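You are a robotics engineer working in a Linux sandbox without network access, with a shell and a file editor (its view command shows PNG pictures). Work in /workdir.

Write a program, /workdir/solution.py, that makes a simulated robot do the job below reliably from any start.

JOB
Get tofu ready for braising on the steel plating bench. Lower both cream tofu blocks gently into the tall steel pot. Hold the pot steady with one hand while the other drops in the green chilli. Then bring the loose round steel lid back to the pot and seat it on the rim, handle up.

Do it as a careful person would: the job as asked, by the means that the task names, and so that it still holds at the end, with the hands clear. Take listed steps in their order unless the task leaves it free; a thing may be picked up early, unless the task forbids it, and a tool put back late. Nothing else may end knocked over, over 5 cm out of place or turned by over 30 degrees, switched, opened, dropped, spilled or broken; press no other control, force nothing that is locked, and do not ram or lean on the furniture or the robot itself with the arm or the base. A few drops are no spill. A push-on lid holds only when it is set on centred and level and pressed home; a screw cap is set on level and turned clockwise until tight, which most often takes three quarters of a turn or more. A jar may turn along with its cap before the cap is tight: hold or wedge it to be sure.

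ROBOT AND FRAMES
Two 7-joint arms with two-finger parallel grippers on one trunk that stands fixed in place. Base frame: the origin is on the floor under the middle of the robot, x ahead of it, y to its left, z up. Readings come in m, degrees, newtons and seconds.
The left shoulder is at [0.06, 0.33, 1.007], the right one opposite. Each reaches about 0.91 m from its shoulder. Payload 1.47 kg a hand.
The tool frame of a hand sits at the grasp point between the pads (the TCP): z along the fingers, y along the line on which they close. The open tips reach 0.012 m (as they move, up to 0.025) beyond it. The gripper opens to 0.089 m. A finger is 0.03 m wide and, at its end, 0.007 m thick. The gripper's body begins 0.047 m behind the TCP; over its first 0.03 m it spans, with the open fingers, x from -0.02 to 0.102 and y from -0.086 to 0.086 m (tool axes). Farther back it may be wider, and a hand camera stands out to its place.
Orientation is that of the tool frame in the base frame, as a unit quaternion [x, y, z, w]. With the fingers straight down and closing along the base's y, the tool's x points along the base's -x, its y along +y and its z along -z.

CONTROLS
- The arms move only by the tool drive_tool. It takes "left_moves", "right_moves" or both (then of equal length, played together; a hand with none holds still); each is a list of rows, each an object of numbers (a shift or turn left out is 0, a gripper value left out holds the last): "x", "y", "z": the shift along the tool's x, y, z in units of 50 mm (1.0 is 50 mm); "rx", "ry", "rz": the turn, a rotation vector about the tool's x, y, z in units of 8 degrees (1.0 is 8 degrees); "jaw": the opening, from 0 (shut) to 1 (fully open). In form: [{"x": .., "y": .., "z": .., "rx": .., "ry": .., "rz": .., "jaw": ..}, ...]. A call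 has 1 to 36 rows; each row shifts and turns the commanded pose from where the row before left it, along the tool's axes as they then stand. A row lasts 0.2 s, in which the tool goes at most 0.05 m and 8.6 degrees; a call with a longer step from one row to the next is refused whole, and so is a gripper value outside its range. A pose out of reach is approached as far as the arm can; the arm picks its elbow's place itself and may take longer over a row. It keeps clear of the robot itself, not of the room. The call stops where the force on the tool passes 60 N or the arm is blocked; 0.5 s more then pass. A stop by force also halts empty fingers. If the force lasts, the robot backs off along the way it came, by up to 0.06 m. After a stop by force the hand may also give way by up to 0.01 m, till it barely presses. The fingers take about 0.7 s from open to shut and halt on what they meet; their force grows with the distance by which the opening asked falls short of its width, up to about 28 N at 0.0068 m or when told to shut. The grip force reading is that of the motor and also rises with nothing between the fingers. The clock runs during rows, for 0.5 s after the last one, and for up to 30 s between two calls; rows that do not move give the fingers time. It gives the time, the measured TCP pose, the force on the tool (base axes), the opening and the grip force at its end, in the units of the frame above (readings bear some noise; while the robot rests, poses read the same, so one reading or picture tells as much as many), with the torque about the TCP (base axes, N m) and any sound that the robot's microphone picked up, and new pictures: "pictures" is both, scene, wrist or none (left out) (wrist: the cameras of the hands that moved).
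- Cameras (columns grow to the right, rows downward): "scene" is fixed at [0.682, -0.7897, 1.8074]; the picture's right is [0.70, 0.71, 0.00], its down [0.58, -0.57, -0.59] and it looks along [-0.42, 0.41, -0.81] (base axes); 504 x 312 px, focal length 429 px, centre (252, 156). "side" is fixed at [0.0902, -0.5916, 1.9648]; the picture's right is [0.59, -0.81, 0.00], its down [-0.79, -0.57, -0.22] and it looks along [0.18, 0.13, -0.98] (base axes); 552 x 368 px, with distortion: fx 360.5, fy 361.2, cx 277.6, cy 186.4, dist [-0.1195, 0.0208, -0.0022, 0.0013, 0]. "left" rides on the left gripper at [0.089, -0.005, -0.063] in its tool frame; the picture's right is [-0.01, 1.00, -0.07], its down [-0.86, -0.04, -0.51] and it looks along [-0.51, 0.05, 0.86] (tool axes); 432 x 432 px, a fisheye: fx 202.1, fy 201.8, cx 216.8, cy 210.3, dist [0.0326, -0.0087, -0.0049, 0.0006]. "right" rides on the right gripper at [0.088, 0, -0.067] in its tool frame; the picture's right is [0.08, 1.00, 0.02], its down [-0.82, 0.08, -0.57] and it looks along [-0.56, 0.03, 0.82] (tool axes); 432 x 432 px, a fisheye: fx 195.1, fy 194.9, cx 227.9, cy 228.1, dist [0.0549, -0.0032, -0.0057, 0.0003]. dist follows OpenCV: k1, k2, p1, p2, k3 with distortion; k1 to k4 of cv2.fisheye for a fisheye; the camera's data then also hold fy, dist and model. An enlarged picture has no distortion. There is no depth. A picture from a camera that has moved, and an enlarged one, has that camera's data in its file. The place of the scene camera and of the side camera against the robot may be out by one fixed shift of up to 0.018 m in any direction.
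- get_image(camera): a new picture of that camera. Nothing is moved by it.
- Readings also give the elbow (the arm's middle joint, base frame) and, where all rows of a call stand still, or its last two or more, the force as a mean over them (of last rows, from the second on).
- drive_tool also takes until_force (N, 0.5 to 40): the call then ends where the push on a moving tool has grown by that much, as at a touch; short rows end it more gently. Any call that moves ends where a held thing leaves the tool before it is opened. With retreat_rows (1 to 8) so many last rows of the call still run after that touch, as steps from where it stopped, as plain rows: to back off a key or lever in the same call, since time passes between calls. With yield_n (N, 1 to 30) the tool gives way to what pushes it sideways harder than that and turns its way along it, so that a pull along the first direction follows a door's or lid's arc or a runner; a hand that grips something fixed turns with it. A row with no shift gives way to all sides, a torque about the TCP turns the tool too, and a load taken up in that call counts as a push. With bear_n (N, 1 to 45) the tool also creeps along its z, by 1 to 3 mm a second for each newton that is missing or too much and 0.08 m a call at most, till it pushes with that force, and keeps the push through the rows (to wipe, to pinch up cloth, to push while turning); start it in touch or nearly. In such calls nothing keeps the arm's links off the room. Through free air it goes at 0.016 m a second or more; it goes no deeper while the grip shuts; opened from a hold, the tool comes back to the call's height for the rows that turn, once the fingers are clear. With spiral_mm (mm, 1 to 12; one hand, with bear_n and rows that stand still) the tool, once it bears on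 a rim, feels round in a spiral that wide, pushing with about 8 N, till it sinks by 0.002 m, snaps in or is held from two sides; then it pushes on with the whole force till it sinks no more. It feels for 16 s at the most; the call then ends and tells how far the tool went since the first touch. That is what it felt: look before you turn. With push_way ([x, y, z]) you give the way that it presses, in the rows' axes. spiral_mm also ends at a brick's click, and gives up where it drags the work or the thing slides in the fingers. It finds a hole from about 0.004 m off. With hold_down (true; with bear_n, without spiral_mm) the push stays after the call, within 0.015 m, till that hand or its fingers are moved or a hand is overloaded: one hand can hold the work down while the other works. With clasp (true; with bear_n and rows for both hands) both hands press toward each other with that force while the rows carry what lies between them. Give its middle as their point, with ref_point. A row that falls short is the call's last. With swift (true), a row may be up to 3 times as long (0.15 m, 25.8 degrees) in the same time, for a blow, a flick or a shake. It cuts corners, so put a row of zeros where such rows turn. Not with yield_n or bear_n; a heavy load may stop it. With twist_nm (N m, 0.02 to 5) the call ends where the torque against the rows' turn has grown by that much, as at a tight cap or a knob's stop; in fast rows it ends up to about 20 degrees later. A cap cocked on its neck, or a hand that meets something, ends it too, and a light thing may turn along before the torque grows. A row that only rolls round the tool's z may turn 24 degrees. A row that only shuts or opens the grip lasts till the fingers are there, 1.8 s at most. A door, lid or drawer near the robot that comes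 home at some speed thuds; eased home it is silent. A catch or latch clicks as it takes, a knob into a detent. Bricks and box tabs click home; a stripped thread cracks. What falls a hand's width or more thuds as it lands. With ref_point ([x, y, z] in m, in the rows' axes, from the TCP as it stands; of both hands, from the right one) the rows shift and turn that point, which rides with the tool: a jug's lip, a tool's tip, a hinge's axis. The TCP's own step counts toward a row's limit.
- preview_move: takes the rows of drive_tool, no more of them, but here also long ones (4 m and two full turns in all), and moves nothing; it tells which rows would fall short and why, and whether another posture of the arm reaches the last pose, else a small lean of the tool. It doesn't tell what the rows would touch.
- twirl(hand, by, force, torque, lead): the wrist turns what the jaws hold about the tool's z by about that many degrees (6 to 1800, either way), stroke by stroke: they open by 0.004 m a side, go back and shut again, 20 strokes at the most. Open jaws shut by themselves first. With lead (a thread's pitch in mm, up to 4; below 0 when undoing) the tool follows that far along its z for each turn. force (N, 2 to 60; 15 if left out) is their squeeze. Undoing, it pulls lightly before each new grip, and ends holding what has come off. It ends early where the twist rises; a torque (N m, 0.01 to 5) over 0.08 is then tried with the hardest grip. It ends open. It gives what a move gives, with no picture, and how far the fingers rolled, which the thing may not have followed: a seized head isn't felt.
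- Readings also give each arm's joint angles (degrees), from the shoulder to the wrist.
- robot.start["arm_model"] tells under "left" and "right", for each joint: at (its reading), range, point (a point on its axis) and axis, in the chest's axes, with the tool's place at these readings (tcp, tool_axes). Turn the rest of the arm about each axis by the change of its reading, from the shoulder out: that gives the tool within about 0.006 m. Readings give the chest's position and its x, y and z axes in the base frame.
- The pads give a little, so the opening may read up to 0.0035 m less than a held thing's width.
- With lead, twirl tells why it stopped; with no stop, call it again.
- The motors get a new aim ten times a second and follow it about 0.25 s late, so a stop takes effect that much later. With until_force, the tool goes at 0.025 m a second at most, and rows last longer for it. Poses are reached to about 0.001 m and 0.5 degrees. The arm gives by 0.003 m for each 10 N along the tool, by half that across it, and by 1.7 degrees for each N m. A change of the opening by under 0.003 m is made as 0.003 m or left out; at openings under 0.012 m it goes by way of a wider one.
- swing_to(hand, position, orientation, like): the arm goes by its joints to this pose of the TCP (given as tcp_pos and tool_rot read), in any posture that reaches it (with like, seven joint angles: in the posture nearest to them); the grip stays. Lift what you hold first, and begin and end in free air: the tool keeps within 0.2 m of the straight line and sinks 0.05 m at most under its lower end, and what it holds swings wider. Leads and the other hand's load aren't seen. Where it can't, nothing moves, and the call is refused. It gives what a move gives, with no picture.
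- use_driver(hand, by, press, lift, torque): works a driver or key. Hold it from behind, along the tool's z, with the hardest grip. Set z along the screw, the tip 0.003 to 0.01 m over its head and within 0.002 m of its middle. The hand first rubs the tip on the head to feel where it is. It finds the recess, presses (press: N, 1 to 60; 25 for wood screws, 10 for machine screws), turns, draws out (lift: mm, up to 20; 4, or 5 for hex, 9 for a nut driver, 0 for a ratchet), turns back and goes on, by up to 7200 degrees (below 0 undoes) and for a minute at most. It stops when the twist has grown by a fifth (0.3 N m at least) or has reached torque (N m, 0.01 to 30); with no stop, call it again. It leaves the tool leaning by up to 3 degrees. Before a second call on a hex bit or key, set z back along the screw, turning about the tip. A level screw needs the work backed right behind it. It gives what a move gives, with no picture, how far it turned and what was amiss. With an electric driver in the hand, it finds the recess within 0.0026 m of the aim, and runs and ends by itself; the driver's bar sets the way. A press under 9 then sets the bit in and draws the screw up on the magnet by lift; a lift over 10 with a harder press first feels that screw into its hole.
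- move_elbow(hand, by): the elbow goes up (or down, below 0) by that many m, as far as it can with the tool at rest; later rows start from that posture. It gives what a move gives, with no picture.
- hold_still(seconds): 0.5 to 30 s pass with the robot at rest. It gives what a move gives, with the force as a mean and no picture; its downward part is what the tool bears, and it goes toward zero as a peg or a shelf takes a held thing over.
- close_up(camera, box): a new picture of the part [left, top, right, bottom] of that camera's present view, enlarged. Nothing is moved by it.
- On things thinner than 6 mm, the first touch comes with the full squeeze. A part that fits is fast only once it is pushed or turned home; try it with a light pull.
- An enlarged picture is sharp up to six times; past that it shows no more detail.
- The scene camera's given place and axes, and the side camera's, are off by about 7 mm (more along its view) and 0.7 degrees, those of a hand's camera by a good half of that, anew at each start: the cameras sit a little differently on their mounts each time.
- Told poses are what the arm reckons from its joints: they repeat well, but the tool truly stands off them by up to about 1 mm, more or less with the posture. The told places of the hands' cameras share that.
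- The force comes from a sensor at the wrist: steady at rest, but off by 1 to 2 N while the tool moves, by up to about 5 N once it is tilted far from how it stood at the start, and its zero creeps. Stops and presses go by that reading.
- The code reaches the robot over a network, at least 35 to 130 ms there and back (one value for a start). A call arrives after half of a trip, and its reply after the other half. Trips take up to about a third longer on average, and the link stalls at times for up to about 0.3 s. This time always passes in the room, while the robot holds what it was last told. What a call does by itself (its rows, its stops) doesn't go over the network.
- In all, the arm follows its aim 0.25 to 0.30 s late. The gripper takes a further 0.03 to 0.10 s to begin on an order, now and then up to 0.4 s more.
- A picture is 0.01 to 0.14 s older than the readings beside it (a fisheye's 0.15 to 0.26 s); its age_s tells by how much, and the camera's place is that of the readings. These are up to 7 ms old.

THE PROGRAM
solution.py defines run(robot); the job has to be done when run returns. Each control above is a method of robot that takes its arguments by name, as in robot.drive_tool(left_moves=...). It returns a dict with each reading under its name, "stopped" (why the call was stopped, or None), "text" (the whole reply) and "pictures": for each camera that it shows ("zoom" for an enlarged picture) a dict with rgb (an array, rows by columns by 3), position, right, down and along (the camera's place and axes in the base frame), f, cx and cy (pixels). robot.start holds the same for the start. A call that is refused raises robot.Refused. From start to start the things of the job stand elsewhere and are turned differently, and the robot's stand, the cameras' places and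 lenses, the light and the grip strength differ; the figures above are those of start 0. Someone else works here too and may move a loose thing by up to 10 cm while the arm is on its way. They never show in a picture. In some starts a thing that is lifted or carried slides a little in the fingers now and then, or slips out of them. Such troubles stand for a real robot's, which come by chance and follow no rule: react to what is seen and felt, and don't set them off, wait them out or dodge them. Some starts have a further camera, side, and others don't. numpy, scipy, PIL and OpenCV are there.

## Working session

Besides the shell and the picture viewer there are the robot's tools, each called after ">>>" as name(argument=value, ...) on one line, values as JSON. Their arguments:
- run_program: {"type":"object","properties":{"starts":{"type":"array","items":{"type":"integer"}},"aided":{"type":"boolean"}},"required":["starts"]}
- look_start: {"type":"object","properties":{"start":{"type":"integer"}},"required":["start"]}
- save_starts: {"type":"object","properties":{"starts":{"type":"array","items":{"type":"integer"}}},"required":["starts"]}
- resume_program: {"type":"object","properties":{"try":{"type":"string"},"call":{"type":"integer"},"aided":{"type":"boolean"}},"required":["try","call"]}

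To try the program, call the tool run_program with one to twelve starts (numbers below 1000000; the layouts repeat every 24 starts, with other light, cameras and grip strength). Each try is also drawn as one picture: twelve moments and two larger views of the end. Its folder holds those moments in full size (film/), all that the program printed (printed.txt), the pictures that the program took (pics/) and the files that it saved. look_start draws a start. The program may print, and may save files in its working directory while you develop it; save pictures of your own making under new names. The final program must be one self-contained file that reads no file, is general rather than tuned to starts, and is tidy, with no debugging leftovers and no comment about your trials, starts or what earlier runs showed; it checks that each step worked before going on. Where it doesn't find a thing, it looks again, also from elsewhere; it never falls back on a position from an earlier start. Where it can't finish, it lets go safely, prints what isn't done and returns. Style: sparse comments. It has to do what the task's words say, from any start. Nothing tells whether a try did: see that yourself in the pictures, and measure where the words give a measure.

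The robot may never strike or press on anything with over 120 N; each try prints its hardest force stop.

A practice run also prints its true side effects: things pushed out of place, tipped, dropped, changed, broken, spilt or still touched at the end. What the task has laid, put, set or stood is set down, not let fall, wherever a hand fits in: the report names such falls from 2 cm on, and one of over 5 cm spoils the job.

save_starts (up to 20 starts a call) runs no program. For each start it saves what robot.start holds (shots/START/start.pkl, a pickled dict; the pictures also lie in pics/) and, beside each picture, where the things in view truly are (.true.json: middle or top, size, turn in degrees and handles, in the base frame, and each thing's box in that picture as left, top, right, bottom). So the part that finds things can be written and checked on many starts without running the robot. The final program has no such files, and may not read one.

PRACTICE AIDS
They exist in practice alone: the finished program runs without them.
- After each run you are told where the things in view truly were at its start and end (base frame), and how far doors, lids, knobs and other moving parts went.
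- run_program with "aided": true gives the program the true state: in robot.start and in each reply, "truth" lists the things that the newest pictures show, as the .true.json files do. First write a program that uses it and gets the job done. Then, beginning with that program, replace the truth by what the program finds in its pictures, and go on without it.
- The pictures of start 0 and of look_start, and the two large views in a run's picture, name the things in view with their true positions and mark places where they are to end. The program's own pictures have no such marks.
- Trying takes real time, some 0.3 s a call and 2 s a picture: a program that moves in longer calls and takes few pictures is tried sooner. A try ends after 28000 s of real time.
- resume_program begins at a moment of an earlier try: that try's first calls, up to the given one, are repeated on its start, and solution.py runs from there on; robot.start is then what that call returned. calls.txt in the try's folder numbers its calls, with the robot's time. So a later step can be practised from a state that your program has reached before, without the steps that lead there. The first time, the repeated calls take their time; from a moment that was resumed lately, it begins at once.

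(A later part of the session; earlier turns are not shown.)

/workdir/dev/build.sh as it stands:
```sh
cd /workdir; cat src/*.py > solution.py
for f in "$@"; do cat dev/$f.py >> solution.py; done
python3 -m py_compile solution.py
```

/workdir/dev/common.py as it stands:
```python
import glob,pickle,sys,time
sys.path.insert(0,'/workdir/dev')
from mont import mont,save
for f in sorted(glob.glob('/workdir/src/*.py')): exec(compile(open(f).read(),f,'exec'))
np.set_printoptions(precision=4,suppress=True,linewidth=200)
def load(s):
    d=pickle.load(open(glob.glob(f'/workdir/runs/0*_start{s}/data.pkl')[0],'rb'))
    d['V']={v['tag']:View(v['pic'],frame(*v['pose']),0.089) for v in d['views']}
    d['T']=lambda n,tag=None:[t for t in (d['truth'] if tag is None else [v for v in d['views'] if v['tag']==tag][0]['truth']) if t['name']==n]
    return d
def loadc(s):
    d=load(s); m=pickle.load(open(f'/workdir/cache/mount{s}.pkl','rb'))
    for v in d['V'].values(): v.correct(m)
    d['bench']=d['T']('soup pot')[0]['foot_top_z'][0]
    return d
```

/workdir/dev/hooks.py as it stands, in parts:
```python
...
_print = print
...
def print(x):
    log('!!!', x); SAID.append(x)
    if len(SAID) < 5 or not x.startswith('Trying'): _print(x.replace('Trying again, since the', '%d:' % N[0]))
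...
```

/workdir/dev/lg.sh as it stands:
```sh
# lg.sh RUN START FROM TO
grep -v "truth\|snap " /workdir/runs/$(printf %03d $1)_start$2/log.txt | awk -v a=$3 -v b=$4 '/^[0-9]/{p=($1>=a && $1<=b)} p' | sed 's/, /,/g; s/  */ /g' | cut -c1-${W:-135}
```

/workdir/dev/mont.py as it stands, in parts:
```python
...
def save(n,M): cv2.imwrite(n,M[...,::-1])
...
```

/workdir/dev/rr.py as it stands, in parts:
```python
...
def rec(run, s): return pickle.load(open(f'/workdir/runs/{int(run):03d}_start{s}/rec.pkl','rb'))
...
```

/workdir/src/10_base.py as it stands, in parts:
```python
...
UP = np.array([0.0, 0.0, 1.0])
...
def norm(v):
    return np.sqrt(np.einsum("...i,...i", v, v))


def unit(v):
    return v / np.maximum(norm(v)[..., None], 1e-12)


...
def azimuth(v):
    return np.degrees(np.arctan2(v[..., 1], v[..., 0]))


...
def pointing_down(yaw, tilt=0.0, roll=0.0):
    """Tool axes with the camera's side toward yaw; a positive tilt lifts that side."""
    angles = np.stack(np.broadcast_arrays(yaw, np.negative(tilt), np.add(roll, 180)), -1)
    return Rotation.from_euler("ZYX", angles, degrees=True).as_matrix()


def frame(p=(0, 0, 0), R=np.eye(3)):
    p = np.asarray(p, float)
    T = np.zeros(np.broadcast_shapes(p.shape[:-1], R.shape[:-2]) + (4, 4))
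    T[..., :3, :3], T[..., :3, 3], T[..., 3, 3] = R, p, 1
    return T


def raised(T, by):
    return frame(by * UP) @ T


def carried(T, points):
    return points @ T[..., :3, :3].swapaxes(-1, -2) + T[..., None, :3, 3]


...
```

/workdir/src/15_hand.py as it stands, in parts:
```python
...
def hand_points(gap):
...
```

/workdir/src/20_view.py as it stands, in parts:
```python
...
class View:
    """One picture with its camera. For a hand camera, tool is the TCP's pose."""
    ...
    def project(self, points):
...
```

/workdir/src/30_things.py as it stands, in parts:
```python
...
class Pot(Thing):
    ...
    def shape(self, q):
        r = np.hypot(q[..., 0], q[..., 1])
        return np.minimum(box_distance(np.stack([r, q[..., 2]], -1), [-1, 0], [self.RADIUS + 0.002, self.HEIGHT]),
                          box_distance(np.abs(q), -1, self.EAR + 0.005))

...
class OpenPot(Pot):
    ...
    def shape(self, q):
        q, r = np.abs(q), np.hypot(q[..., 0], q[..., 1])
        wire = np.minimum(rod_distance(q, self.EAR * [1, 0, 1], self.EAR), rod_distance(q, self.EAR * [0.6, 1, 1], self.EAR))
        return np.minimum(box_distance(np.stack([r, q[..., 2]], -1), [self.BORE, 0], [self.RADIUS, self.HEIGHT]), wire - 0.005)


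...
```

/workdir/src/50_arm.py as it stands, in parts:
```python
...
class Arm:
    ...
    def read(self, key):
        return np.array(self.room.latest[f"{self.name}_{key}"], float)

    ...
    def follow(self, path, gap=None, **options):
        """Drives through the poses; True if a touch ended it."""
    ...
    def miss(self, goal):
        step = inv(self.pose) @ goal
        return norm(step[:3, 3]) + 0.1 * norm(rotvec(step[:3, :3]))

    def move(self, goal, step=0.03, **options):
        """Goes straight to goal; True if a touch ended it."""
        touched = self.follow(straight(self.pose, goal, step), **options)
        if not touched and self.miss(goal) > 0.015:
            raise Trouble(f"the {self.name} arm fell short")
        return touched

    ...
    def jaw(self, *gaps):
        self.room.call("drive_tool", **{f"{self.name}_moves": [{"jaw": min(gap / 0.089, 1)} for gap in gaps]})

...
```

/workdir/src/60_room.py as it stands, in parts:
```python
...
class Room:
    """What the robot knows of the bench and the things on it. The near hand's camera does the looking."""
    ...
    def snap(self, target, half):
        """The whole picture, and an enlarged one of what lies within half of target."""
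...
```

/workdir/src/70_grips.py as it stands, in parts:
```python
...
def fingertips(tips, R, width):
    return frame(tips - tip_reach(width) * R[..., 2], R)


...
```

View /workdir/v/a.png

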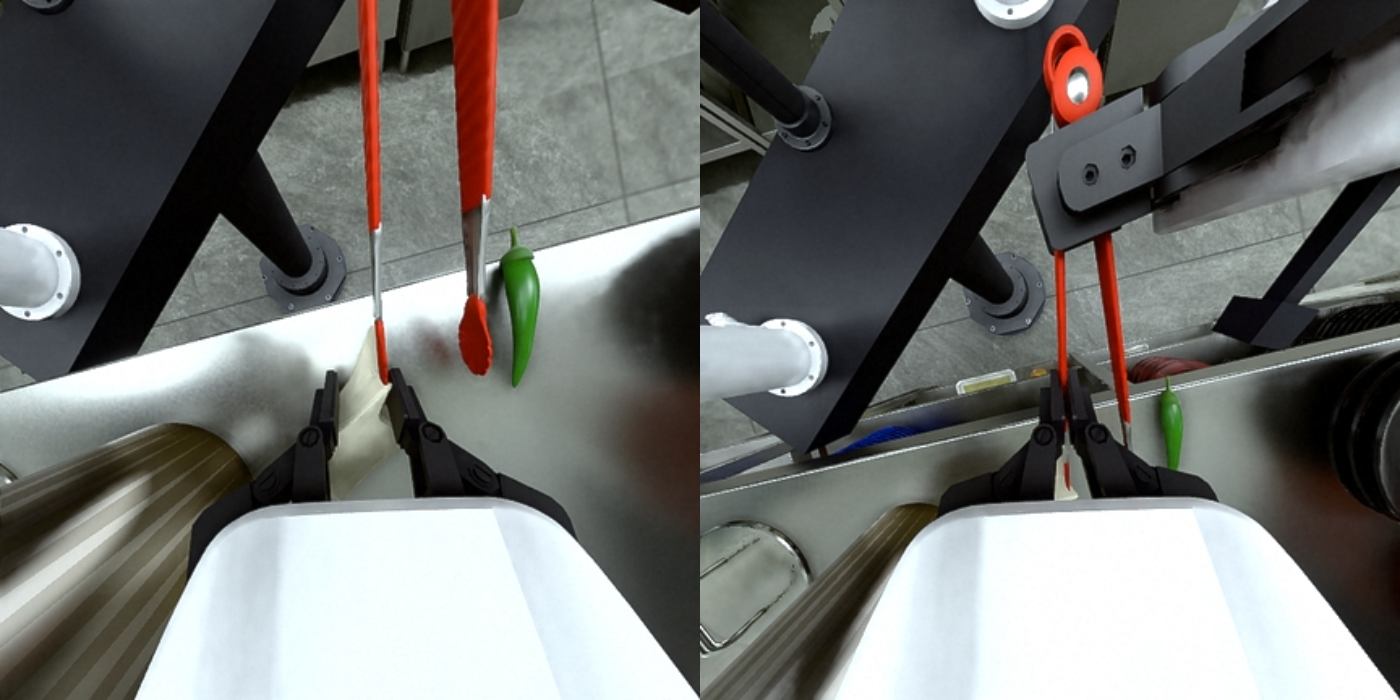

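```bash
cd /workdir; ls dev; python3 - <<'E'
import pickle
r=pickle.load(open('runs/042_start3/rec.pkl','rb'))
for t in r['snaps'][0]['truth']:
    if 'tofu' in t['name'] or 'tongs' in t['name']: print(t)
E
for s in 0 1 4 5 8; do echo == $s; grep "push_off/move" runs/040_start$s/log.txt | cut -c1-130; done; grep "push_off/move" runs/031_start14/log.txt | cut -c1-130;  for s in 0 1 3 4 5 8; do grep -m3 skewer runs/040_start$s/log.txt | tail -1; done; cat dev/world.py
```

```text
bmap.py
build.sh
common.py
e1.py
e10.py
e11.py
e12.py
e2.py
e3.py
e4.py
e5.py
e6.py
e7.py
e8.py
e9.py
ed.py
hooks.py
kin0.py
lg.sh
lib0.py
m.sh
mock.py
mont.py
moved.py
outline.py
rr.py
show.py
showd.py
sn.py
strip.sh
strips.py
summ.py
t_b.py
t_b2.py
t_cal.py
t_close.py
t_col.py
t_find.py
t_free.py
t_guess.py
t_in.py
t_kin.py
t_ortho.py
t_sizes.py
t_tongs.py
t_tongs2.py
t_tongs3.py
t_track.py
tmp_a.py
world.py
x_pull.py
x_strip.py
xa.py
xb.py
xc.py
xlib.py
{'name': 'tofu block', 'centre': [0.437, -0.34, 0.859], 'corners': [[0.416, -0.358, 0.857], [0.442, -0.367, 0.842], [0.458, -0.322, 0.842], [0.432, -0.312, 0.84]], 'top_z': 0.894}
{'name': 'tofu block', 'centre': [0.511, -0.214, 0.834], 'corners': [[0.483, -0.246, 0.834], [0.531, -0.253, 0.833], [0.544, -0.19, 0.842], [0.477, -0.13, 0.85]], 'top_z': 0.853}
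{'name': 'tongs', 'centre': [0.454, -0.054, 0.885], 'size': [0.269, 0.045, 0.03], 'yaw': -42.0, 'tilt': 22, 'foot_top_z': [0.819, 0.951], 'handles': [[0.422, -0.044, 0.896]]}
== 0
151 317s strip/push_off/move r[0.663, -0.1987, 0.8537] F[2.5, 0.9, 3.0] g10.3/3.5 q[15, 57, -26, 54, 44, 96, -133] 
== 1
118 243s strip/push_off/move r[0.4808, -0.2748, 0.8459] F[0.4, 0.9, 1.7] g10.8/1.5 q[-4, 5, 1, 133, 34, 50, -118] 
== 4
== 5
137 284s strip/push_off/move r[0.5974, -0.3331, 0.8419] F[-0.5, -0.5, -0.1] g10.1/0.0 q[-58, 48, 59, 99, -10, 62, -106] 
== 8
115 231s strip/push_off/move r[0.6355, -0.2558, 0.8618] F[-0.3, 0.6, -0.4] g9.9/0.0 q[-16, 31, 15, 96, 27, 60, -117] 
129 266s strip/push_off/move r[0.597, -0.2741, 0.8461] F[-0.4, -0.6, 1.7] g9.9/0.0 q[22, 28, -32, 106, 52, 65, -123] 
   skewer [-0.0765 -1.      0.13  ]
   skewer [ 0.015 -1.     0.168]
   skewer [-0.0842 -1.      0.252 ]
   skewer [-0.0733 -1.      0.25  ]
   skewer [-0.0711  1.      0.252 ]
   skewer [0.0078 1.     0.24  ]

import pickle, os
START = int(os.getcwd().split('start')[-1])
def cached_room(robot):
    w = pickle.load(open(f'/workdir/cache/world{START % 24}.pkl', 'rb')); room = Room(robot)
    room.pot, room.lid, room.chilli, room.tongs = Pot(**w['pot']), Lid(**w['lid']), Chilli(**w['chilli']), Tongs(**w['tongs'])
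    room.blocks = [Block(**b) for b in w['blocks'][:2]]; room.bench = Bench.__new__(Bench); vars(room.bench).update(w['bench'])
    room.height = room.bench.height = next((t['centre'][2] - 0.09 for t in robot.start['truth'] if t['name'] == 'soup pot'), room.bench.height)
    for t in room.things()[1:]: t.foot = at_height(t.foot, room.height)
    room.near, room.far = sorted((room.near, room.far), key=lambda a: norm(a.chain.shoulder - room.pot.foot))
    room.far.park(); any(room.near.swing(p) for p in room.lookouts(room.blocks[0].foot, 0.46, 0, 15))
    return room
```

```bash
cd /workdir; cat dev/x_strip.py; echo ------; cat dev/strip.sh; echo -----; cat dev/strips.py; echo ------; cat dev/xc.py; echo -----; cat dev/xlib.py; echo ----; cat dev/t_tongs.py
```

```text
def strip(room, block, home):
    near, far, tongs = room.near, room.far, room.tongs
    _, side, entry = skewer(tongs, block)
    plans = ((grip, plan_strip(room, block, grip, side)) for grip in itertools.islice(tongs_grips(room, side, entry), 3))
    grip, (_, hold, end, clamp) = first(((grip, plan) for grip, plan in plans if plan), "free the block from the tongs")
    back = home @ inv(tongs.pose) @ grip.pose
    P = []
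    def shot(target, half=0.09):
        v = View(room.robot.start['pictures']['scene']); c = v.project(target); r = v.f[0] * half / norm(target - v.position)
        c = np.clip(c, r, np.array(v.rgb.shape[1::-1]) - r)
        im = room.robot.close_up(camera='scene', box=[int(c[0] - r), int(c[1] - r), int(c[0] + r), int(c[1] + r)])['pictures']['zoom']['rgb']
        P.append(cv2.resize(im, (230, 230))); cv2.imwrite('strip.png', np.hstack((P + [P[0] * 0] * 7)[:7])[..., ::-1])
    pick(room, tongs, grip)
    near.take(tongs, block)
    lift(near)
    near.travel(raised(hold, 0.035), step=0.015)
    near.move(hold, 0.006)
    near.check_grip()
    far.travel(clamp @ frame(-0.06 * UP), 0.045)
    far.feel(clamp, 5)
    far.jaw(0.0)
    shot(hold[:3, 3], 0.2)
    if far.grips_something():
        near.jaw(0.009)
        n = int(norm(end[:3, 3] - hold[:3, 3]) / 0.01); F = []
        for i in range(1, n + 1):
            t = near.move(hold + (end - hold) * i / n, 0.003, until_force=40)
            F.append('%.0f' % (near.read('ft_force') @ unit(hold[:3, 3] - end[:3, 3])))
            if i in (n - 5, n - 2, n) or t: shot(end[:3, 3])
            if t: break
        print('F', ' '.join(F))
        block.foot = at_height(end[:3, 3] - 0.04 * end[:3, 0], room.height)
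        near.jaw(0.03)
        near.move(raised(near.pose, 0.05), 0.01)
        shot(end[:3, 3])
        near.move(raised(hold, 0.04))
        near.feel(hold, 4)
        near.jaw(0.0)
        shot(hold[:3, 3], 0.2)
    far.jaw(0.045)
    far.move(clamp @ frame(-0.07 * UP))
    far.park()
    del near.held[block]
    set_down(near, back, grip.opening, 3)
    shot(back[:3, 3], 0.2)
------
cd /workdir; python3 -c "
import cv2,numpy as np,glob
cv2.imwrite('v/a.png',np.vstack([cv2.imread(f) for f in sorted(glob.glob('runs/$1_*/strip.png'))]))"
for f in runs/$1_*; do echo == $f; sed 's/move right//; s/err.* F/F/; s/ q .*//; s/; the commanded.*//' $f/log.txt | tail -n +${2:-5}; done
-----
import cv2,numpy as np,glob,sys
L=[cv2.imread(f) for n in sys.argv[1:] for f in sorted(glob.glob(f'/workdir/runs/{n}_*/strip.png'))]
print([f.split('/')[-2] for n in sys.argv[1:] for f in sorted(glob.glob(f'/workdir/runs/{n}_*/strip.png'))])
w=max(i.shape[1] for i in L)
cv2.imwrite('/workdir/v/a.png',np.vstack([np.pad(i,((0,0),(0,w-i.shape[1]),(0,0))) for i in L]))
------

def run(robot):
    global fit
    fit = lambda t, *a, **k: (t, 9)
    Room.snap = lambda s, *a: [None, None]
    room = cached_room(robot); _, _, _, shot, _ = rig(robot)
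    near, far, tongs = room.near, room.far, room.tongs
    block = min(room.blocks, key=lambda b: tongs.distance(b.middle))
    _, side, entry = skewer(tongs, block)
    plans = ((grip, plan_strip(room, block, grip, side)) for grip in itertools.islice(tongs_grips(room, side, entry), 3))
    grip, (_, hold, end, clamp) = first(((grip, plan) for grip, plan in plans if plan), "x")
    M = hold @ inv(grip.pose); T = M @ tongs.pose; up = T[:3, 2]
    def truth(name): return [t for t in robot.get_image(camera='right')['truth'] if t['name'] == name]
    def sag(): return [(1000 * (t['centre'] - carried(T, np.array([[0.135, 0, 0.015]]))[0])).round().tolist() for t in truth('tongs')]
    
    pick(room, tongs, grip); near.take(tongs, block); lift(near)
    near.travel(raised(hold, 0.035), step=0.015); near.move(hold, 0.006); s0 = sag()
    far.travel(clamp @ frame(-0.06 * UP), 0.055); far.feel(clamp, 5); far.jaw(0.0)
    near.jaw(0.012); near.leave(); s1 = sag()
    near.follow([frame(-0.005 * up) @ hold])
    along = T[:3, :3] @ unit(Tongs.arm(1, side) - Tongs.arm(0, side)); x0 = (inv(T) @ hold @ frame(0.015 * UP))[0, 3]
    pull = -(0.295 - x0) * along @ far.pose[:3, :3] / 0.05; n = int(norm(pull) / 2.99) + 1
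    r = room.call('drive_tool', left_moves=[dict(zip('xyz', (pull / n).tolist()))] * n, swift=True); s2 = (r['stopped'], n, round(x0, 3), (far.pose - clamp)[:3, 3] @ along)
    print('entry %.3f way %.0f gap %.4f' % (entry, azimuth((inv(T) @ clamp)[:3, 2]), far.gap), s0, s1, s2, near.read('ft_force'))
    near.jaw(0.03); near.move(raised(near.pose, 0.08), 0.02)
    c = min((np.array(t['centre']) for t in truth('tofu block')), key=lambda c: norm(c - end[:3, 3]))
    print('landed', carried(inv(T), c[None]).round(3))
    R = pointing_down(azimuth(end[:3, 0]), 15); near.follow([frame(c + 0.235 * UP - R @ [0.088, 0, -0.065], R)])
    shot(c, ('right',), 0.055)
-----

def rig(robot):
    room = Room(robot); P = []
    def shot(target, cams=('left',), half=0.065):
        for cam in cams:
            pic = robot.get_image(camera=cam)['pictures'][cam] if cam not in V or cam == 'right' else None
            if pic: V[cam] = View(pic)
            v = V[cam]; c = v.project(target); r = max(v.f[0] * half / norm(target - v.position), 20)
            c = np.clip(c, r, np.array(v.rgb.shape[1::-1]) - r)
            im = robot.close_up(camera=cam, box=[int(c[0] - r), int(c[1] - r), int(c[0] + r), int(c[1] + r)])['pictures']['zoom']['rgb']
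            h, w = im.shape[:2]; im = im[:, (w - h) // 2:(w + h) // 2]
            P.append(cv2.resize(im, (200, 200))); cv2.imwrite('strip.png', np.hstack(P)[..., ::-1])
    V = {}
    def both(shift, n=2):
        room.call('drive_tool', **{a.name + '_moves': [dict(zip('xyz', (np.array(shift) @ a.pose[:3, :3] / 0.05 / n).tolist()))] * n for a in (room.near, room.far)})
    return room, room.near, room.far, shot, both
----
from common import *
ims=[];L=[]
for s in range(120,144):
    d=load(s); V=d['V']; m=pickle.load(open(f'/tmp/mount{s}.pkl','rb'))
    pot=np.array(d['T']('soup pot')[0]['centre'])
    T=d['T']('tofu block'); k=int(np.argmax([norm(np.array(t['centre'])-pot) for t in T])); t=T[k]
    v=V.get(f'tofu{k}_0_zoom') or V[f'tofu{1-k}_0']; v.correct(m)
    c=np.array(t['corners']); a=c[1]-c[0]; e=c[2]-c[1]
    if norm(a)<norm(e): a=e
    yaw=azimuth(a); ctr=np.array(t['centre'])
    if heading(yaw)@ctr<0: yaw+=180
    g=np.arange(-0.11,0.11,0.0008); A,B=np.meshgrid(g,-g)
    P=ctr+A[...,None]*heading(yaw)+B[...,None]*heading(yaw+90)
    im=v.sample(v.rgb,v.project(P)).copy()
    cv2.rectangle(im,(int(0.076/.0008),int(0.086/.0008)),(int(0.144/.0008),int(0.134/.0008)),(0,0,255),1)
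    ims.append(im);L.append(s-120)
save('../v/a.png',mont(ims,6,L))
```

```bash
cd /workdir; cat > dev/x_var.py <<'E'

def truth(robot, name): return [t for t in robot.get_image(camera='right')['truth'] if t['name'] == name]
def report(room, hold, end):
    near = room.near
    along = unit((end - hold)[:3, 3])
    near.jaw(0.036)
    with contextlib.suppress(Trouble): near.move(raised(near.pose, 0.08), 0.02)
    t = min(truth(room.robot, 'tofu block'), key=lambda t: norm(np.array(t['centre']) - end[:3, 3]))
    c = np.array(t['centre']); k = np.array(t['corners']); d = c - end[:3, 3]; h = unit(along * [1, 1, 0])
    _print('landed %.3f %.3f' % (d @ h, d @ np.cross(UP, h)), 'sides', (1000 * norm(k - np.roll(k, 1, 0))).round(), 'top', t['top_z'])
    R = pointing_down(azimuth(end[:3, 0]), 15)
    with contextlib.suppress(Trouble): near.follow([frame(c + 0.25 * UP - R @ [0.088, 0, -0.065], R)])
    room.snap(c, 0.07)
def _run(robot):
    room = Room(robot); near, far = room.near, room.far
    hold = near.pose
    r = pickle.load(open('/workdir/runs/040_start3/rec.pkl','rb'))
    end = next(path[-1] for name, q, path, _ in r['follows'] if name == 'right' and norm(path[-1][:3,3]-[0.51,-0.197,0.85]) < 0.01)
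    variant(room, hold, end)
    report(room, hold, end)
E
cat > dev/x_v.py <<'E'

def variant(room, hold, end):
    near, far = room.near, room.far
    along = unit((end - hold)[:3, 3]); F = []
    def note(): F.append('%.0f:%.0f' % (1000 * (0.292 + (near.pose - end)[:3, 3] @ along), -near.read('ft_force') @ along))
    near.jaw(0.010)
    near.move(end, 0.006, until_force=5); note()
    for _ in range(3):
        with contextlib.suppress(Trouble):
            if near.miss(end) > 0.004: near.move(end, 0.048)
        note()
    _print(' '.join(F))
E
bash dev/build.sh hooks x_var x_v
```

```text
(no output)
```

>>> resume_program(try="040_start3", call=133, aided=true)

```text
start 3: the program ran to its end; ended at 275 s after 12 calls; force stops 1, the hardest at 88 N; side effects: tongs was pushed out of place; tongs is still touched; tongs/arm is still touched; picture: runs/043_start3/film.png
truly, at the start (base frame, m): tofu block middle [0.557, -0.275, 0.833]; soup pot middle [0.424, -0.371, 0.908], turned 125.0 degrees; tofu block middle [0.644, -0.175, 0.833]; chilli middle [0.56, -0.065, 0.828], turned 129.0 degrees; pot lid middle [0.262, -0.527, 0.838], turned 159.0 degrees
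truly, at the end (base frame, m): tofu block middle [0.437, -0.34, 0.859]; soup pot middle [0.424, -0.371, 0.908], turned 125.0 degrees; tofu block middle [0.532, -0.222, 0.833]; chilli middle [0.56, -0.065, 0.828], turned 129.0 degrees; pot lid middle [0.262, -0.527, 0.838], turned 159.0 degrees; tongs middle [0.465, -0.065, 0.884], turned -45.0 degrees; induction plate heat dial middle [0.685, -0.386, 0.855], turned to 210.0 degrees (shut 210.0, open 0.0); side plate middle [0.736, 0.074, 0.853], turned 115.0 degrees; side plate middle [0.736, 0.073, 0.842], turned -103.0 degrees; side plate middle [0.738, 0.073, 0.832], turned 110.0 degrees; induction plate middle [0.87, -0.441, 0.851], turned -131.0 degrees; sizzle plate middle [0.885, -0.455, 0.901], turned 139.0 degrees; bench cloth middle [0.632, -0.619, 0.82], its own corners [[0.729, -0.571, 0.819], [0.728, -0.572, 0.821], [0.594, -0.718, 0.821], [0.597, -0.719, 0.819]], 53% lying open
truly, parts that move: induction plate heat dial turns from 210 (shut) to 0 (open) degrees: 210 at the start, 210 to 210 on the way, 210 at the end
193:-0 230:10 290:6 292:8
landed 0.038 0.004 sides [75. 48. 69. 53.] top 0.856
```

```bash
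cd /workdir; W=170 bash dev/lg.sh 43 3 0 145; cd dev; python3 - <<'E'
from rr import *
r=rec(43,3)
a=r['snaps'][0]['pics'][0]['rgb']; b=r['snaps'][0]['pics'][1]['rgb']
from PIL import Image
Image.fromarray(np.hstack([a,b])).save('/workdir/v/a.png')
E
```

```text
1 262s jaw r[0.4319,-0.0896,0.9009] F[0.2,0.1,0.2] g10.1/0.0 q[7,7,12,121,31,66,-122] 
2 265s move r[0.4536,-0.1179,0.8881] F[0.0,-0.1,0.1] g10.1/0.0 q[4,11,10,118,29,67,-126] TOUCH
3 266s move r[0.4814,-0.1427,0.8791] F[-3.7,6.7,9.4] g10.5/1.8 q[2,17,9,112,27,70,-131] the force on the tool passed its limit at 88 N (the readings are from after the st
4 268s move r[0.5073,-0.1922,0.8556] F[-1.1,4.3,5.2] g11.5/6.7 q[-1,20,7,110,25,69,-133] 
5 269s move r[0.508,-0.1934,0.8541] F[-0.5,5.6,8.5] g11.2/4.6 q[-1,21,6,109,24,69,-133] 
6 271s jaw r[0.5084,-0.1922,0.8551] F[-0.6,0.5,0.8] g36.0/0.0 q[0,21,7,109,24,69,-133] 
7 272s move r[0.5074,-0.196,0.9295] F[0.0,0.0,0.1] g36.0/0.1 q[-1,15,7,105,23,79,-128] 
8 274s report r[0.5711,-0.2789,0.9969] F[0.2,0.0,0.1] g36.0/0.2 q[-3,14,3,93,11,81,-126] 
cpu 0.528971827
```

View /workdir/v/a.png

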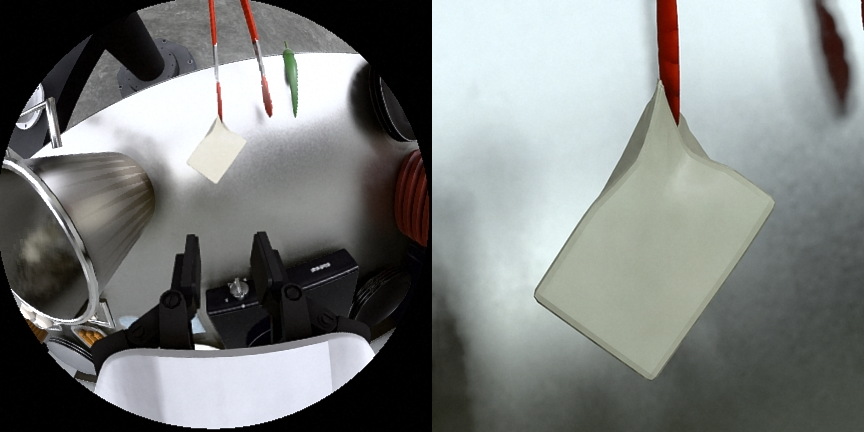

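```bash
cd /workdir
cat >> dev/x_var.py <<'E'
P = []; V = {}
def shot(room, target, cams=('right',), half=0.045):
    robot = room.robot
    for cam in cams:
        if cam not in V or cam == 'right': V[cam] = View(robot.get_image(camera=cam)['pictures'][cam])
        v = V[cam]; c = v.project(target); r = max(v.f[0] * half / norm(target - v.position), 20)
        c = np.clip(c, r, np.array(v.rgb.shape[1::-1]) - r)
        im = robot.close_up(camera=cam, box=[int(c[0] - r), int(c[1] - r), int(c[0] + r), int(c[1] + r)])['pictures']['zoom']['rgb']
        h, w = im.shape[:2]; im = im[:, (w - h) // 2:(w + h) // 2]
        P.append(cv2.resize(im, (230, 230))); n = len(cams)
        if len(P) % n == 0: cv2.imwrite('strip.png', np.vstack([np.hstack(P[i::n]) for i in range(n)])[..., ::-1])
E
cat > dev/x_v.py <<'E'

def variant(room, hold, end):
    near, far = room.near, room.far
    along = unit((end - hold)[:3, 3]); F = []
    def note(): F.append('%.0f:%s/%.1f' % (1000 * (0.292 + (near.pose - end)[:3, 3] @ along), (near.read('ft_force') @ np.c_[-along, hold[:3, 1], np.cross(-along, -hold[:3, 1])]).round().astype(int).tolist(), 1000 * near.gap))
    near.jaw(0.010)
    for x in (0.18, 0.19, 0.2, 0.205, 0.21, 0.215, 0.22, 0.225, 0.23, 0.24, 0.25):
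        near.move(frame((x - 0.292) * along) @ end, 0.005); note()
        if x in (0.18, 0.2, 0.21, 0.22, 0.23, 0.25): shot(room, end[:3, 3] - 0.06 * along + 0.012 * end[:3, 2], ('right', 'left'))
    _print(' '.join(F).replace(', ', ','))
E
bash dev/build.sh hooks x_var x_v
```

```text
(no output)
```

>>> resume_program(try="040_start3", call=133, aided=true)

```text
start 3: the program ran to its end; ended at 283 s after 38 calls; force stops 0; side effects: tongs was pushed out of place; tongs is still touched; tongs/arm is still touched; picture: runs/044_start3/film.png
truly, at the start (base frame, m): tofu block middle [0.557, -0.275, 0.833]; soup pot middle [0.424, -0.371, 0.908], turned 125.0 degrees; tofu block middle [0.644, -0.175, 0.833]; chilli middle [0.56, -0.065, 0.828], turned 129.0 degrees; pot lid middle [0.262, -0.527, 0.838], turned 159.0 degrees
truly, at the end (base frame, m): tofu block middle [0.437, -0.34, 0.859]; soup pot middle [0.424, -0.371, 0.908], turned 125.0 degrees; tofu block middle [0.479, -0.16, 0.842]; chilli middle [0.56, -0.065, 0.828], turned 129.0 degrees; pot lid middle [0.262, -0.527, 0.838], turned 159.0 degrees; tongs middle [0.444, -0.046, 0.891], turned -47.0 degrees; induction plate heat dial middle [0.685, -0.386, 0.855], turned to 210.0 degrees (shut 210.0, open 0.0); side plate middle [0.736, 0.074, 0.853], turned 115.0 degrees; side plate middle [0.736, 0.073, 0.842], turned -103.0 degrees; side plate middle [0.738, 0.073, 0.832], turned 110.0 degrees; induction plate middle [0.87, -0.441, 0.851], turned -131.0 degrees
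truly, parts that move: induction plate heat dial turns from 210 (shut) to 0 (open) degrees: 210 at the start, 210 to 210 on the way, 210 at the end
180:[1,0,0]/10.1 189:[3,-1,1]/10.1 199:[6,-1,2]/10.5 202:[10,0,2]/10.5 207:[16,-1,3]/10.5 215:[16,0,3]/11.5 221:[15,1,3]/10.9 225:[14,1,3]/10.9 229:[17,0,3]/10.9 240:[17,0,5]/10.5 251:[17,0,6]/11.2
landed -0.044 -0.003 sides [73. 48. 65. 57.] top 0.877
```

View /workdir/runs/044_start3/strip.png

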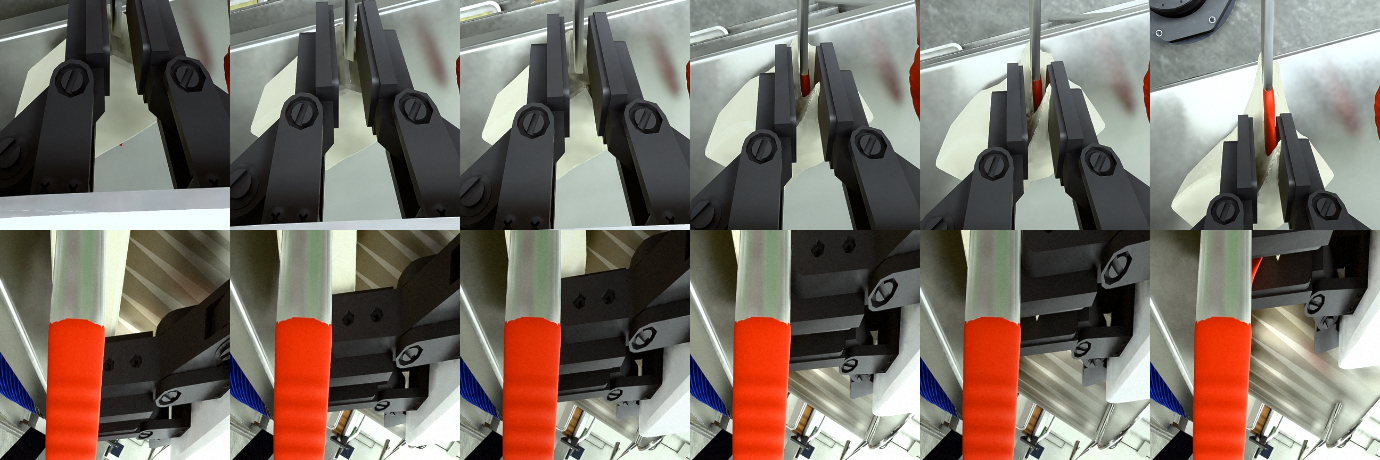

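```bash
cd /workdir; cat > dev/x_v.py <<'E'

def floor(room, T): return raised(T, max(room.height + 0.004 - carried(T, hand_points(0.01)[:60])[..., 2].min(), 0))
def variant(room, hold, end):
    near, far = room.near, room.far; room.height = 0.818
    along = unit((end - hold)[:3, 3]); F = []; down = unit(-UP + along * along[2])
    def note(): F.append('%.0f:%s/%.1f' % (1000 * (0.292 + (near.pose - end)[:3, 3] @ along), (near.read('ft_force') @ np.c_[-along, hold[:3, 1], -down]).round().astype(int).tolist(), 1000 * near.gap))
    near.jaw(0.010)
    near.move(frame(0.015 * down) @ hold)
    for x in (0.18, 0.19, 0.2, 0.205, 0.21, 0.215, 0.22, 0.225, 0.23, 0.24, 0.25, 0.27, 0.29):
        near.move(floor(room, frame((x - 0.292) * along + 0.015 * down) @ end), 0.005); note()
        if x in (0.2, 0.21, 0.22, 0.23, 0.25, 0.29): shot(room, end[:3, 3] - 0.06 * along + 0.012 * end[:3, 2], ('right',))
    _print(' '.join(F).replace(', ', ','))
E
bash dev/build.sh hooks x_var x_v
```

```text
(no output)
```

>>> resume_program(try="040_start3", call=133, aided=true)

```text
start 3: the program ran to its end; ended at 286 s after 34 calls; force stops 0; side effects: tongs was pushed out of place; tongs is still touched; tongs/arm is still touched; picture: runs/045_start3/film.png
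truly, at the start (base frame, m): tofu block middle [0.557, -0.275, 0.833]; soup pot middle [0.424, -0.371, 0.908], turned 125.0 degrees; tofu block middle [0.644, -0.175, 0.833]; chilli middle [0.56, -0.065, 0.828], turned 129.0 degrees; pot lid middle [0.262, -0.527, 0.838], turned 159.0 degrees
truly, at the end (base frame, m): tofu block middle [0.437, -0.34, 0.859]; soup pot middle [0.424, -0.371, 0.908], turned 125.0 degrees; tofu block middle [0.535, -0.223, 0.834]; chilli middle [0.56, -0.065, 0.828], turned 129.0 degrees; pot lid middle [0.262, -0.527, 0.838], turned 159.0 degrees; tongs middle [0.444, -0.046, 0.891], turned -47.0 degrees; induction plate heat dial middle [0.685, -0.386, 0.855], turned to 210.0 degrees (shut 210.0, open 0.0); side plate middle [0.736, 0.074, 0.853], turned 115.0 degrees; induction plate middle [0.87, -0.441, 0.851], turned -131.0 degrees; side plate middle [0.736, 0.073, 0.842], turned -103.0 degrees; sizzle plate middle [0.885, -0.455, 0.901], turned 139.0 degrees; side plate middle [0.738, 0.073, 0.832], turned 110.0 degrees; bench cloth middle [0.632, -0.619, 0.82], its own corners [[0.729, -0.571, 0.819], [0.728, -0.572, 0.821], [0.594, -0.718, 0.821], [0.597, -0.719, 0.819]], 53% lying open
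truly, parts that move: induction plate heat dial turns from 210 (shut) to 0 (open) degrees: 210 at the start, 210 to 210 on the way, 210 at the end
180:[1,0,0]/10.1 188:[4,-1,1]/10.1 198:[8,-1,1]/10.5 204:[8,0,1]/10.5 209:[11,-1,1]/11.2 214:[12,0,1]/11.2 223:[6,0,1]/10.5 225:[6,0,1]/10.5 229:[8,0,2]/10.5 239:[9,0,2]/10.9 248:[12,0,2]/10.9 275:[0,0,0]/10.5 285:[0,0,0]/10.1
landed 0.040 0.006 sides [79. 49. 67. 51.] top 0.851
```

View /workdir/runs/045_start3/strip.png

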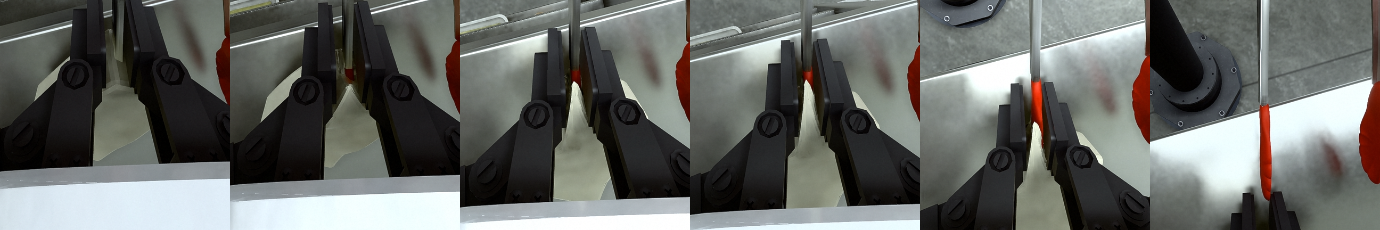

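```bash
cd /workdir
sed -i 's/near.jaw(0.010)/near.jaw(0.0075)/; s/0.015 \* down/0.018 * down/g' dev/x_v.py; sed -i 's/^    room.snap(c, 0.07)/    shot(room, c, half=0.065)/' dev/x_var.py; bash dev/build.sh hooks x_var x_v
```

```text
(no output)
```

>>> resume_program(try="040_start3", call=133, aided=true)

```text
start 3: the program ran to its end; ended at 289 s after 33 calls; force stops 0; side effects: tongs was pushed out of place; tongs is still touched; tongs/arm is still touched; picture: runs/046_start3/film.png
truly, at the start (base frame, m): tofu block middle [0.557, -0.275, 0.833]; soup pot middle [0.424, -0.371, 0.908], turned 125.0 degrees; tofu block middle [0.644, -0.175, 0.833]; chilli middle [0.56, -0.065, 0.828], turned 129.0 degrees; pot lid middle [0.262, -0.527, 0.838], turned 159.0 degrees
truly, at the end (base frame, m): tofu block middle [0.437, -0.34, 0.859]; soup pot middle [0.424, -0.371, 0.908], turned 125.0 degrees; tofu block middle [0.504, -0.184, 0.839]; chilli middle [0.56, -0.065, 0.828], turned 129.0 degrees; pot lid middle [0.262, -0.527, 0.838], turned 159.0 degrees; tongs middle [0.444, -0.049, 0.89], turned -48.0 degrees; induction plate heat dial middle [0.685, -0.386, 0.855], turned to 210.0 degrees (shut 210.0, open 0.0); side plate middle [0.736, 0.074, 0.853], turned 115.0 degrees; side plate middle [0.736, 0.073, 0.842], turned -103.0 degrees; side plate middle [0.738, 0.073, 0.832], turned 110.0 degrees; induction plate middle [0.87, -0.441, 0.851], turned -131.0 degrees; sizzle plate middle [0.885, -0.455, 0.901], turned 139.0 degrees; bench cloth middle [0.632, -0.619, 0.82], its own corners [[0.729, -0.571, 0.819], [0.728, -0.572, 0.821], [0.594, -0.718, 0.821], [0.597, -0.719, 0.819]], 53% lying open
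truly, parts that move: induction plate heat dial turns from 210 (shut) to 0 (open) degrees: 210 at the start, 210 to 210 on the way, 210 at the end
179:[1,0,1]/8.0 189:[5,0,1]/8.0 199:[6,0,1]/8.4 203:[10,0,1]/5.3 205:[18,0,2]/5.3 223:[6,0,0]/10.1 222:[3,0,0]/9.5 223:[5,-1,1]/9.5 227:[9,0,1]/9.1 236:[15,0,2]/9.1 246:[19,0,1]/8.8 262:[26,0,0]/9.1 280:[31,0,-2]/9.5
landed -0.010 0.004 sides [106.  55.  66.  60.] top 0.87
```

View /workdir/runs/046_start3/strip.png

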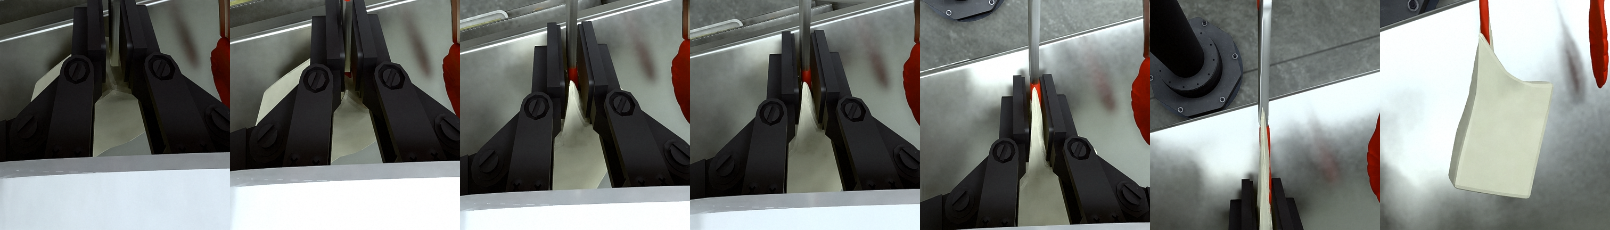

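```bash
cd /workdir
cat > dev/x_v.py <<'E'

def floor(room, T): return raised(T, max(room.height + 0.004 - carried(T, hand_points(0.01)[:60])[..., 2].min(), 0))
def variant(room, hold, end):
    near, far = room.near, room.far; room.height = room.height or 0.818
    along = unit((end - hold)[:3, 3]); F = []; down = unit(-UP + along * along[2])
    def note(): F.append('%.0f:%s/%.1f' % (1000 * (0.292 + (near.pose - end)[:3, 3] @ along), (near.read('ft_force') @ np.c_[-along, -down]).round().astype(int).tolist(), 1000 * near.gap))
    near.jaw(0.0085)
    near.move(frame(0.02 * down) @ hold)
    for x, d in ((0.2, 20), (0.21, 20), (0.22, 20), (0.227, 13), (0.234, 6), (0.241, 3), (0.25, 10), (0.26, 15), (0.27, 8), (0.29, 8)):
        near.move(floor(room, frame((x - 0.292) * along + d / 1000 * down) @ end), 0.005); note()
        if x in (0.21, 0.22, 0.227, 0.234, 0.241, 0.25): shot(room, end[:3, 3] - 0.06 * along + 0.012 * end[:3, 2], ('right',))
    _print(' '.join(F).replace(', ', ','))
E
bash dev/build.sh hooks x_var x_v
```

```text
(no output)
```

>>> resume_program(try="040_start3", call=133, aided=true)

```text
start 3: the program ran to its end; ended at 282 s after 30 calls; force stops 0; side effects: tongs was pushed out of place; tongs is still touched; tongs/arm is still touched; picture: runs/047_start3/film.png
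truly, at the start (base frame, m): tofu block middle [0.557, -0.275, 0.833]; soup pot middle [0.424, -0.371, 0.908], turned 125.0 degrees; tofu block middle [0.644, -0.175, 0.833]; chilli middle [0.56, -0.065, 0.828], turned 129.0 degrees; pot lid middle [0.262, -0.527, 0.838], turned 159.0 degrees
truly, at the end (base frame, m): tofu block middle [0.437, -0.34, 0.859]; soup pot middle [0.424, -0.371, 0.908], turned 125.0 degrees; tofu block middle [0.543, -0.221, 0.834]; chilli middle [0.56, -0.065, 0.828], turned 129.0 degrees; pot lid middle [0.262, -0.527, 0.838], turned 159.0 degrees; tongs middle [0.444, -0.047, 0.891], turned -48.0 degrees; induction plate heat dial middle [0.685, -0.386, 0.855], turned to 210.0 degrees (shut 210.0, open 0.0); induction plate middle [0.87, -0.441, 0.851], turned -131.0 degrees; sizzle plate middle [0.885, -0.455, 0.901], turned 139.0 degrees; side plate middle [0.736, 0.074, 0.853], turned 115.0 degrees; side plate middle [0.736, 0.073, 0.842], turned -103.0 degrees; side plate middle [0.738, 0.073, 0.832], turned 110.0 degrees; bench cloth middle [0.632, -0.619, 0.82], its own corners [[0.729, -0.571, 0.819], [0.728, -0.572, 0.821], [0.594, -0.718, 0.821], [0.597, -0.719, 0.819]], 53% lying open
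truly, parts that move: induction plate heat dial turns from 210 (shut) to 0 (open) degrees: 210 at the start, 210 to 210 on the way, 210 at the end
198:[6,0]/8.0 207:[10,1]/9.1 222:[6,1]/8.4 227:[5,-1]/8.4 234:[6,-2]/8.4 240:[7,-2]/8.4 248:[10,0]/8.4 259:[11,0]/8.8 276:[0,0]/8.0 287:[0,0]/8.4
landed 0.043 0.013 sides [75. 49. 67. 48.] top 0.851
```

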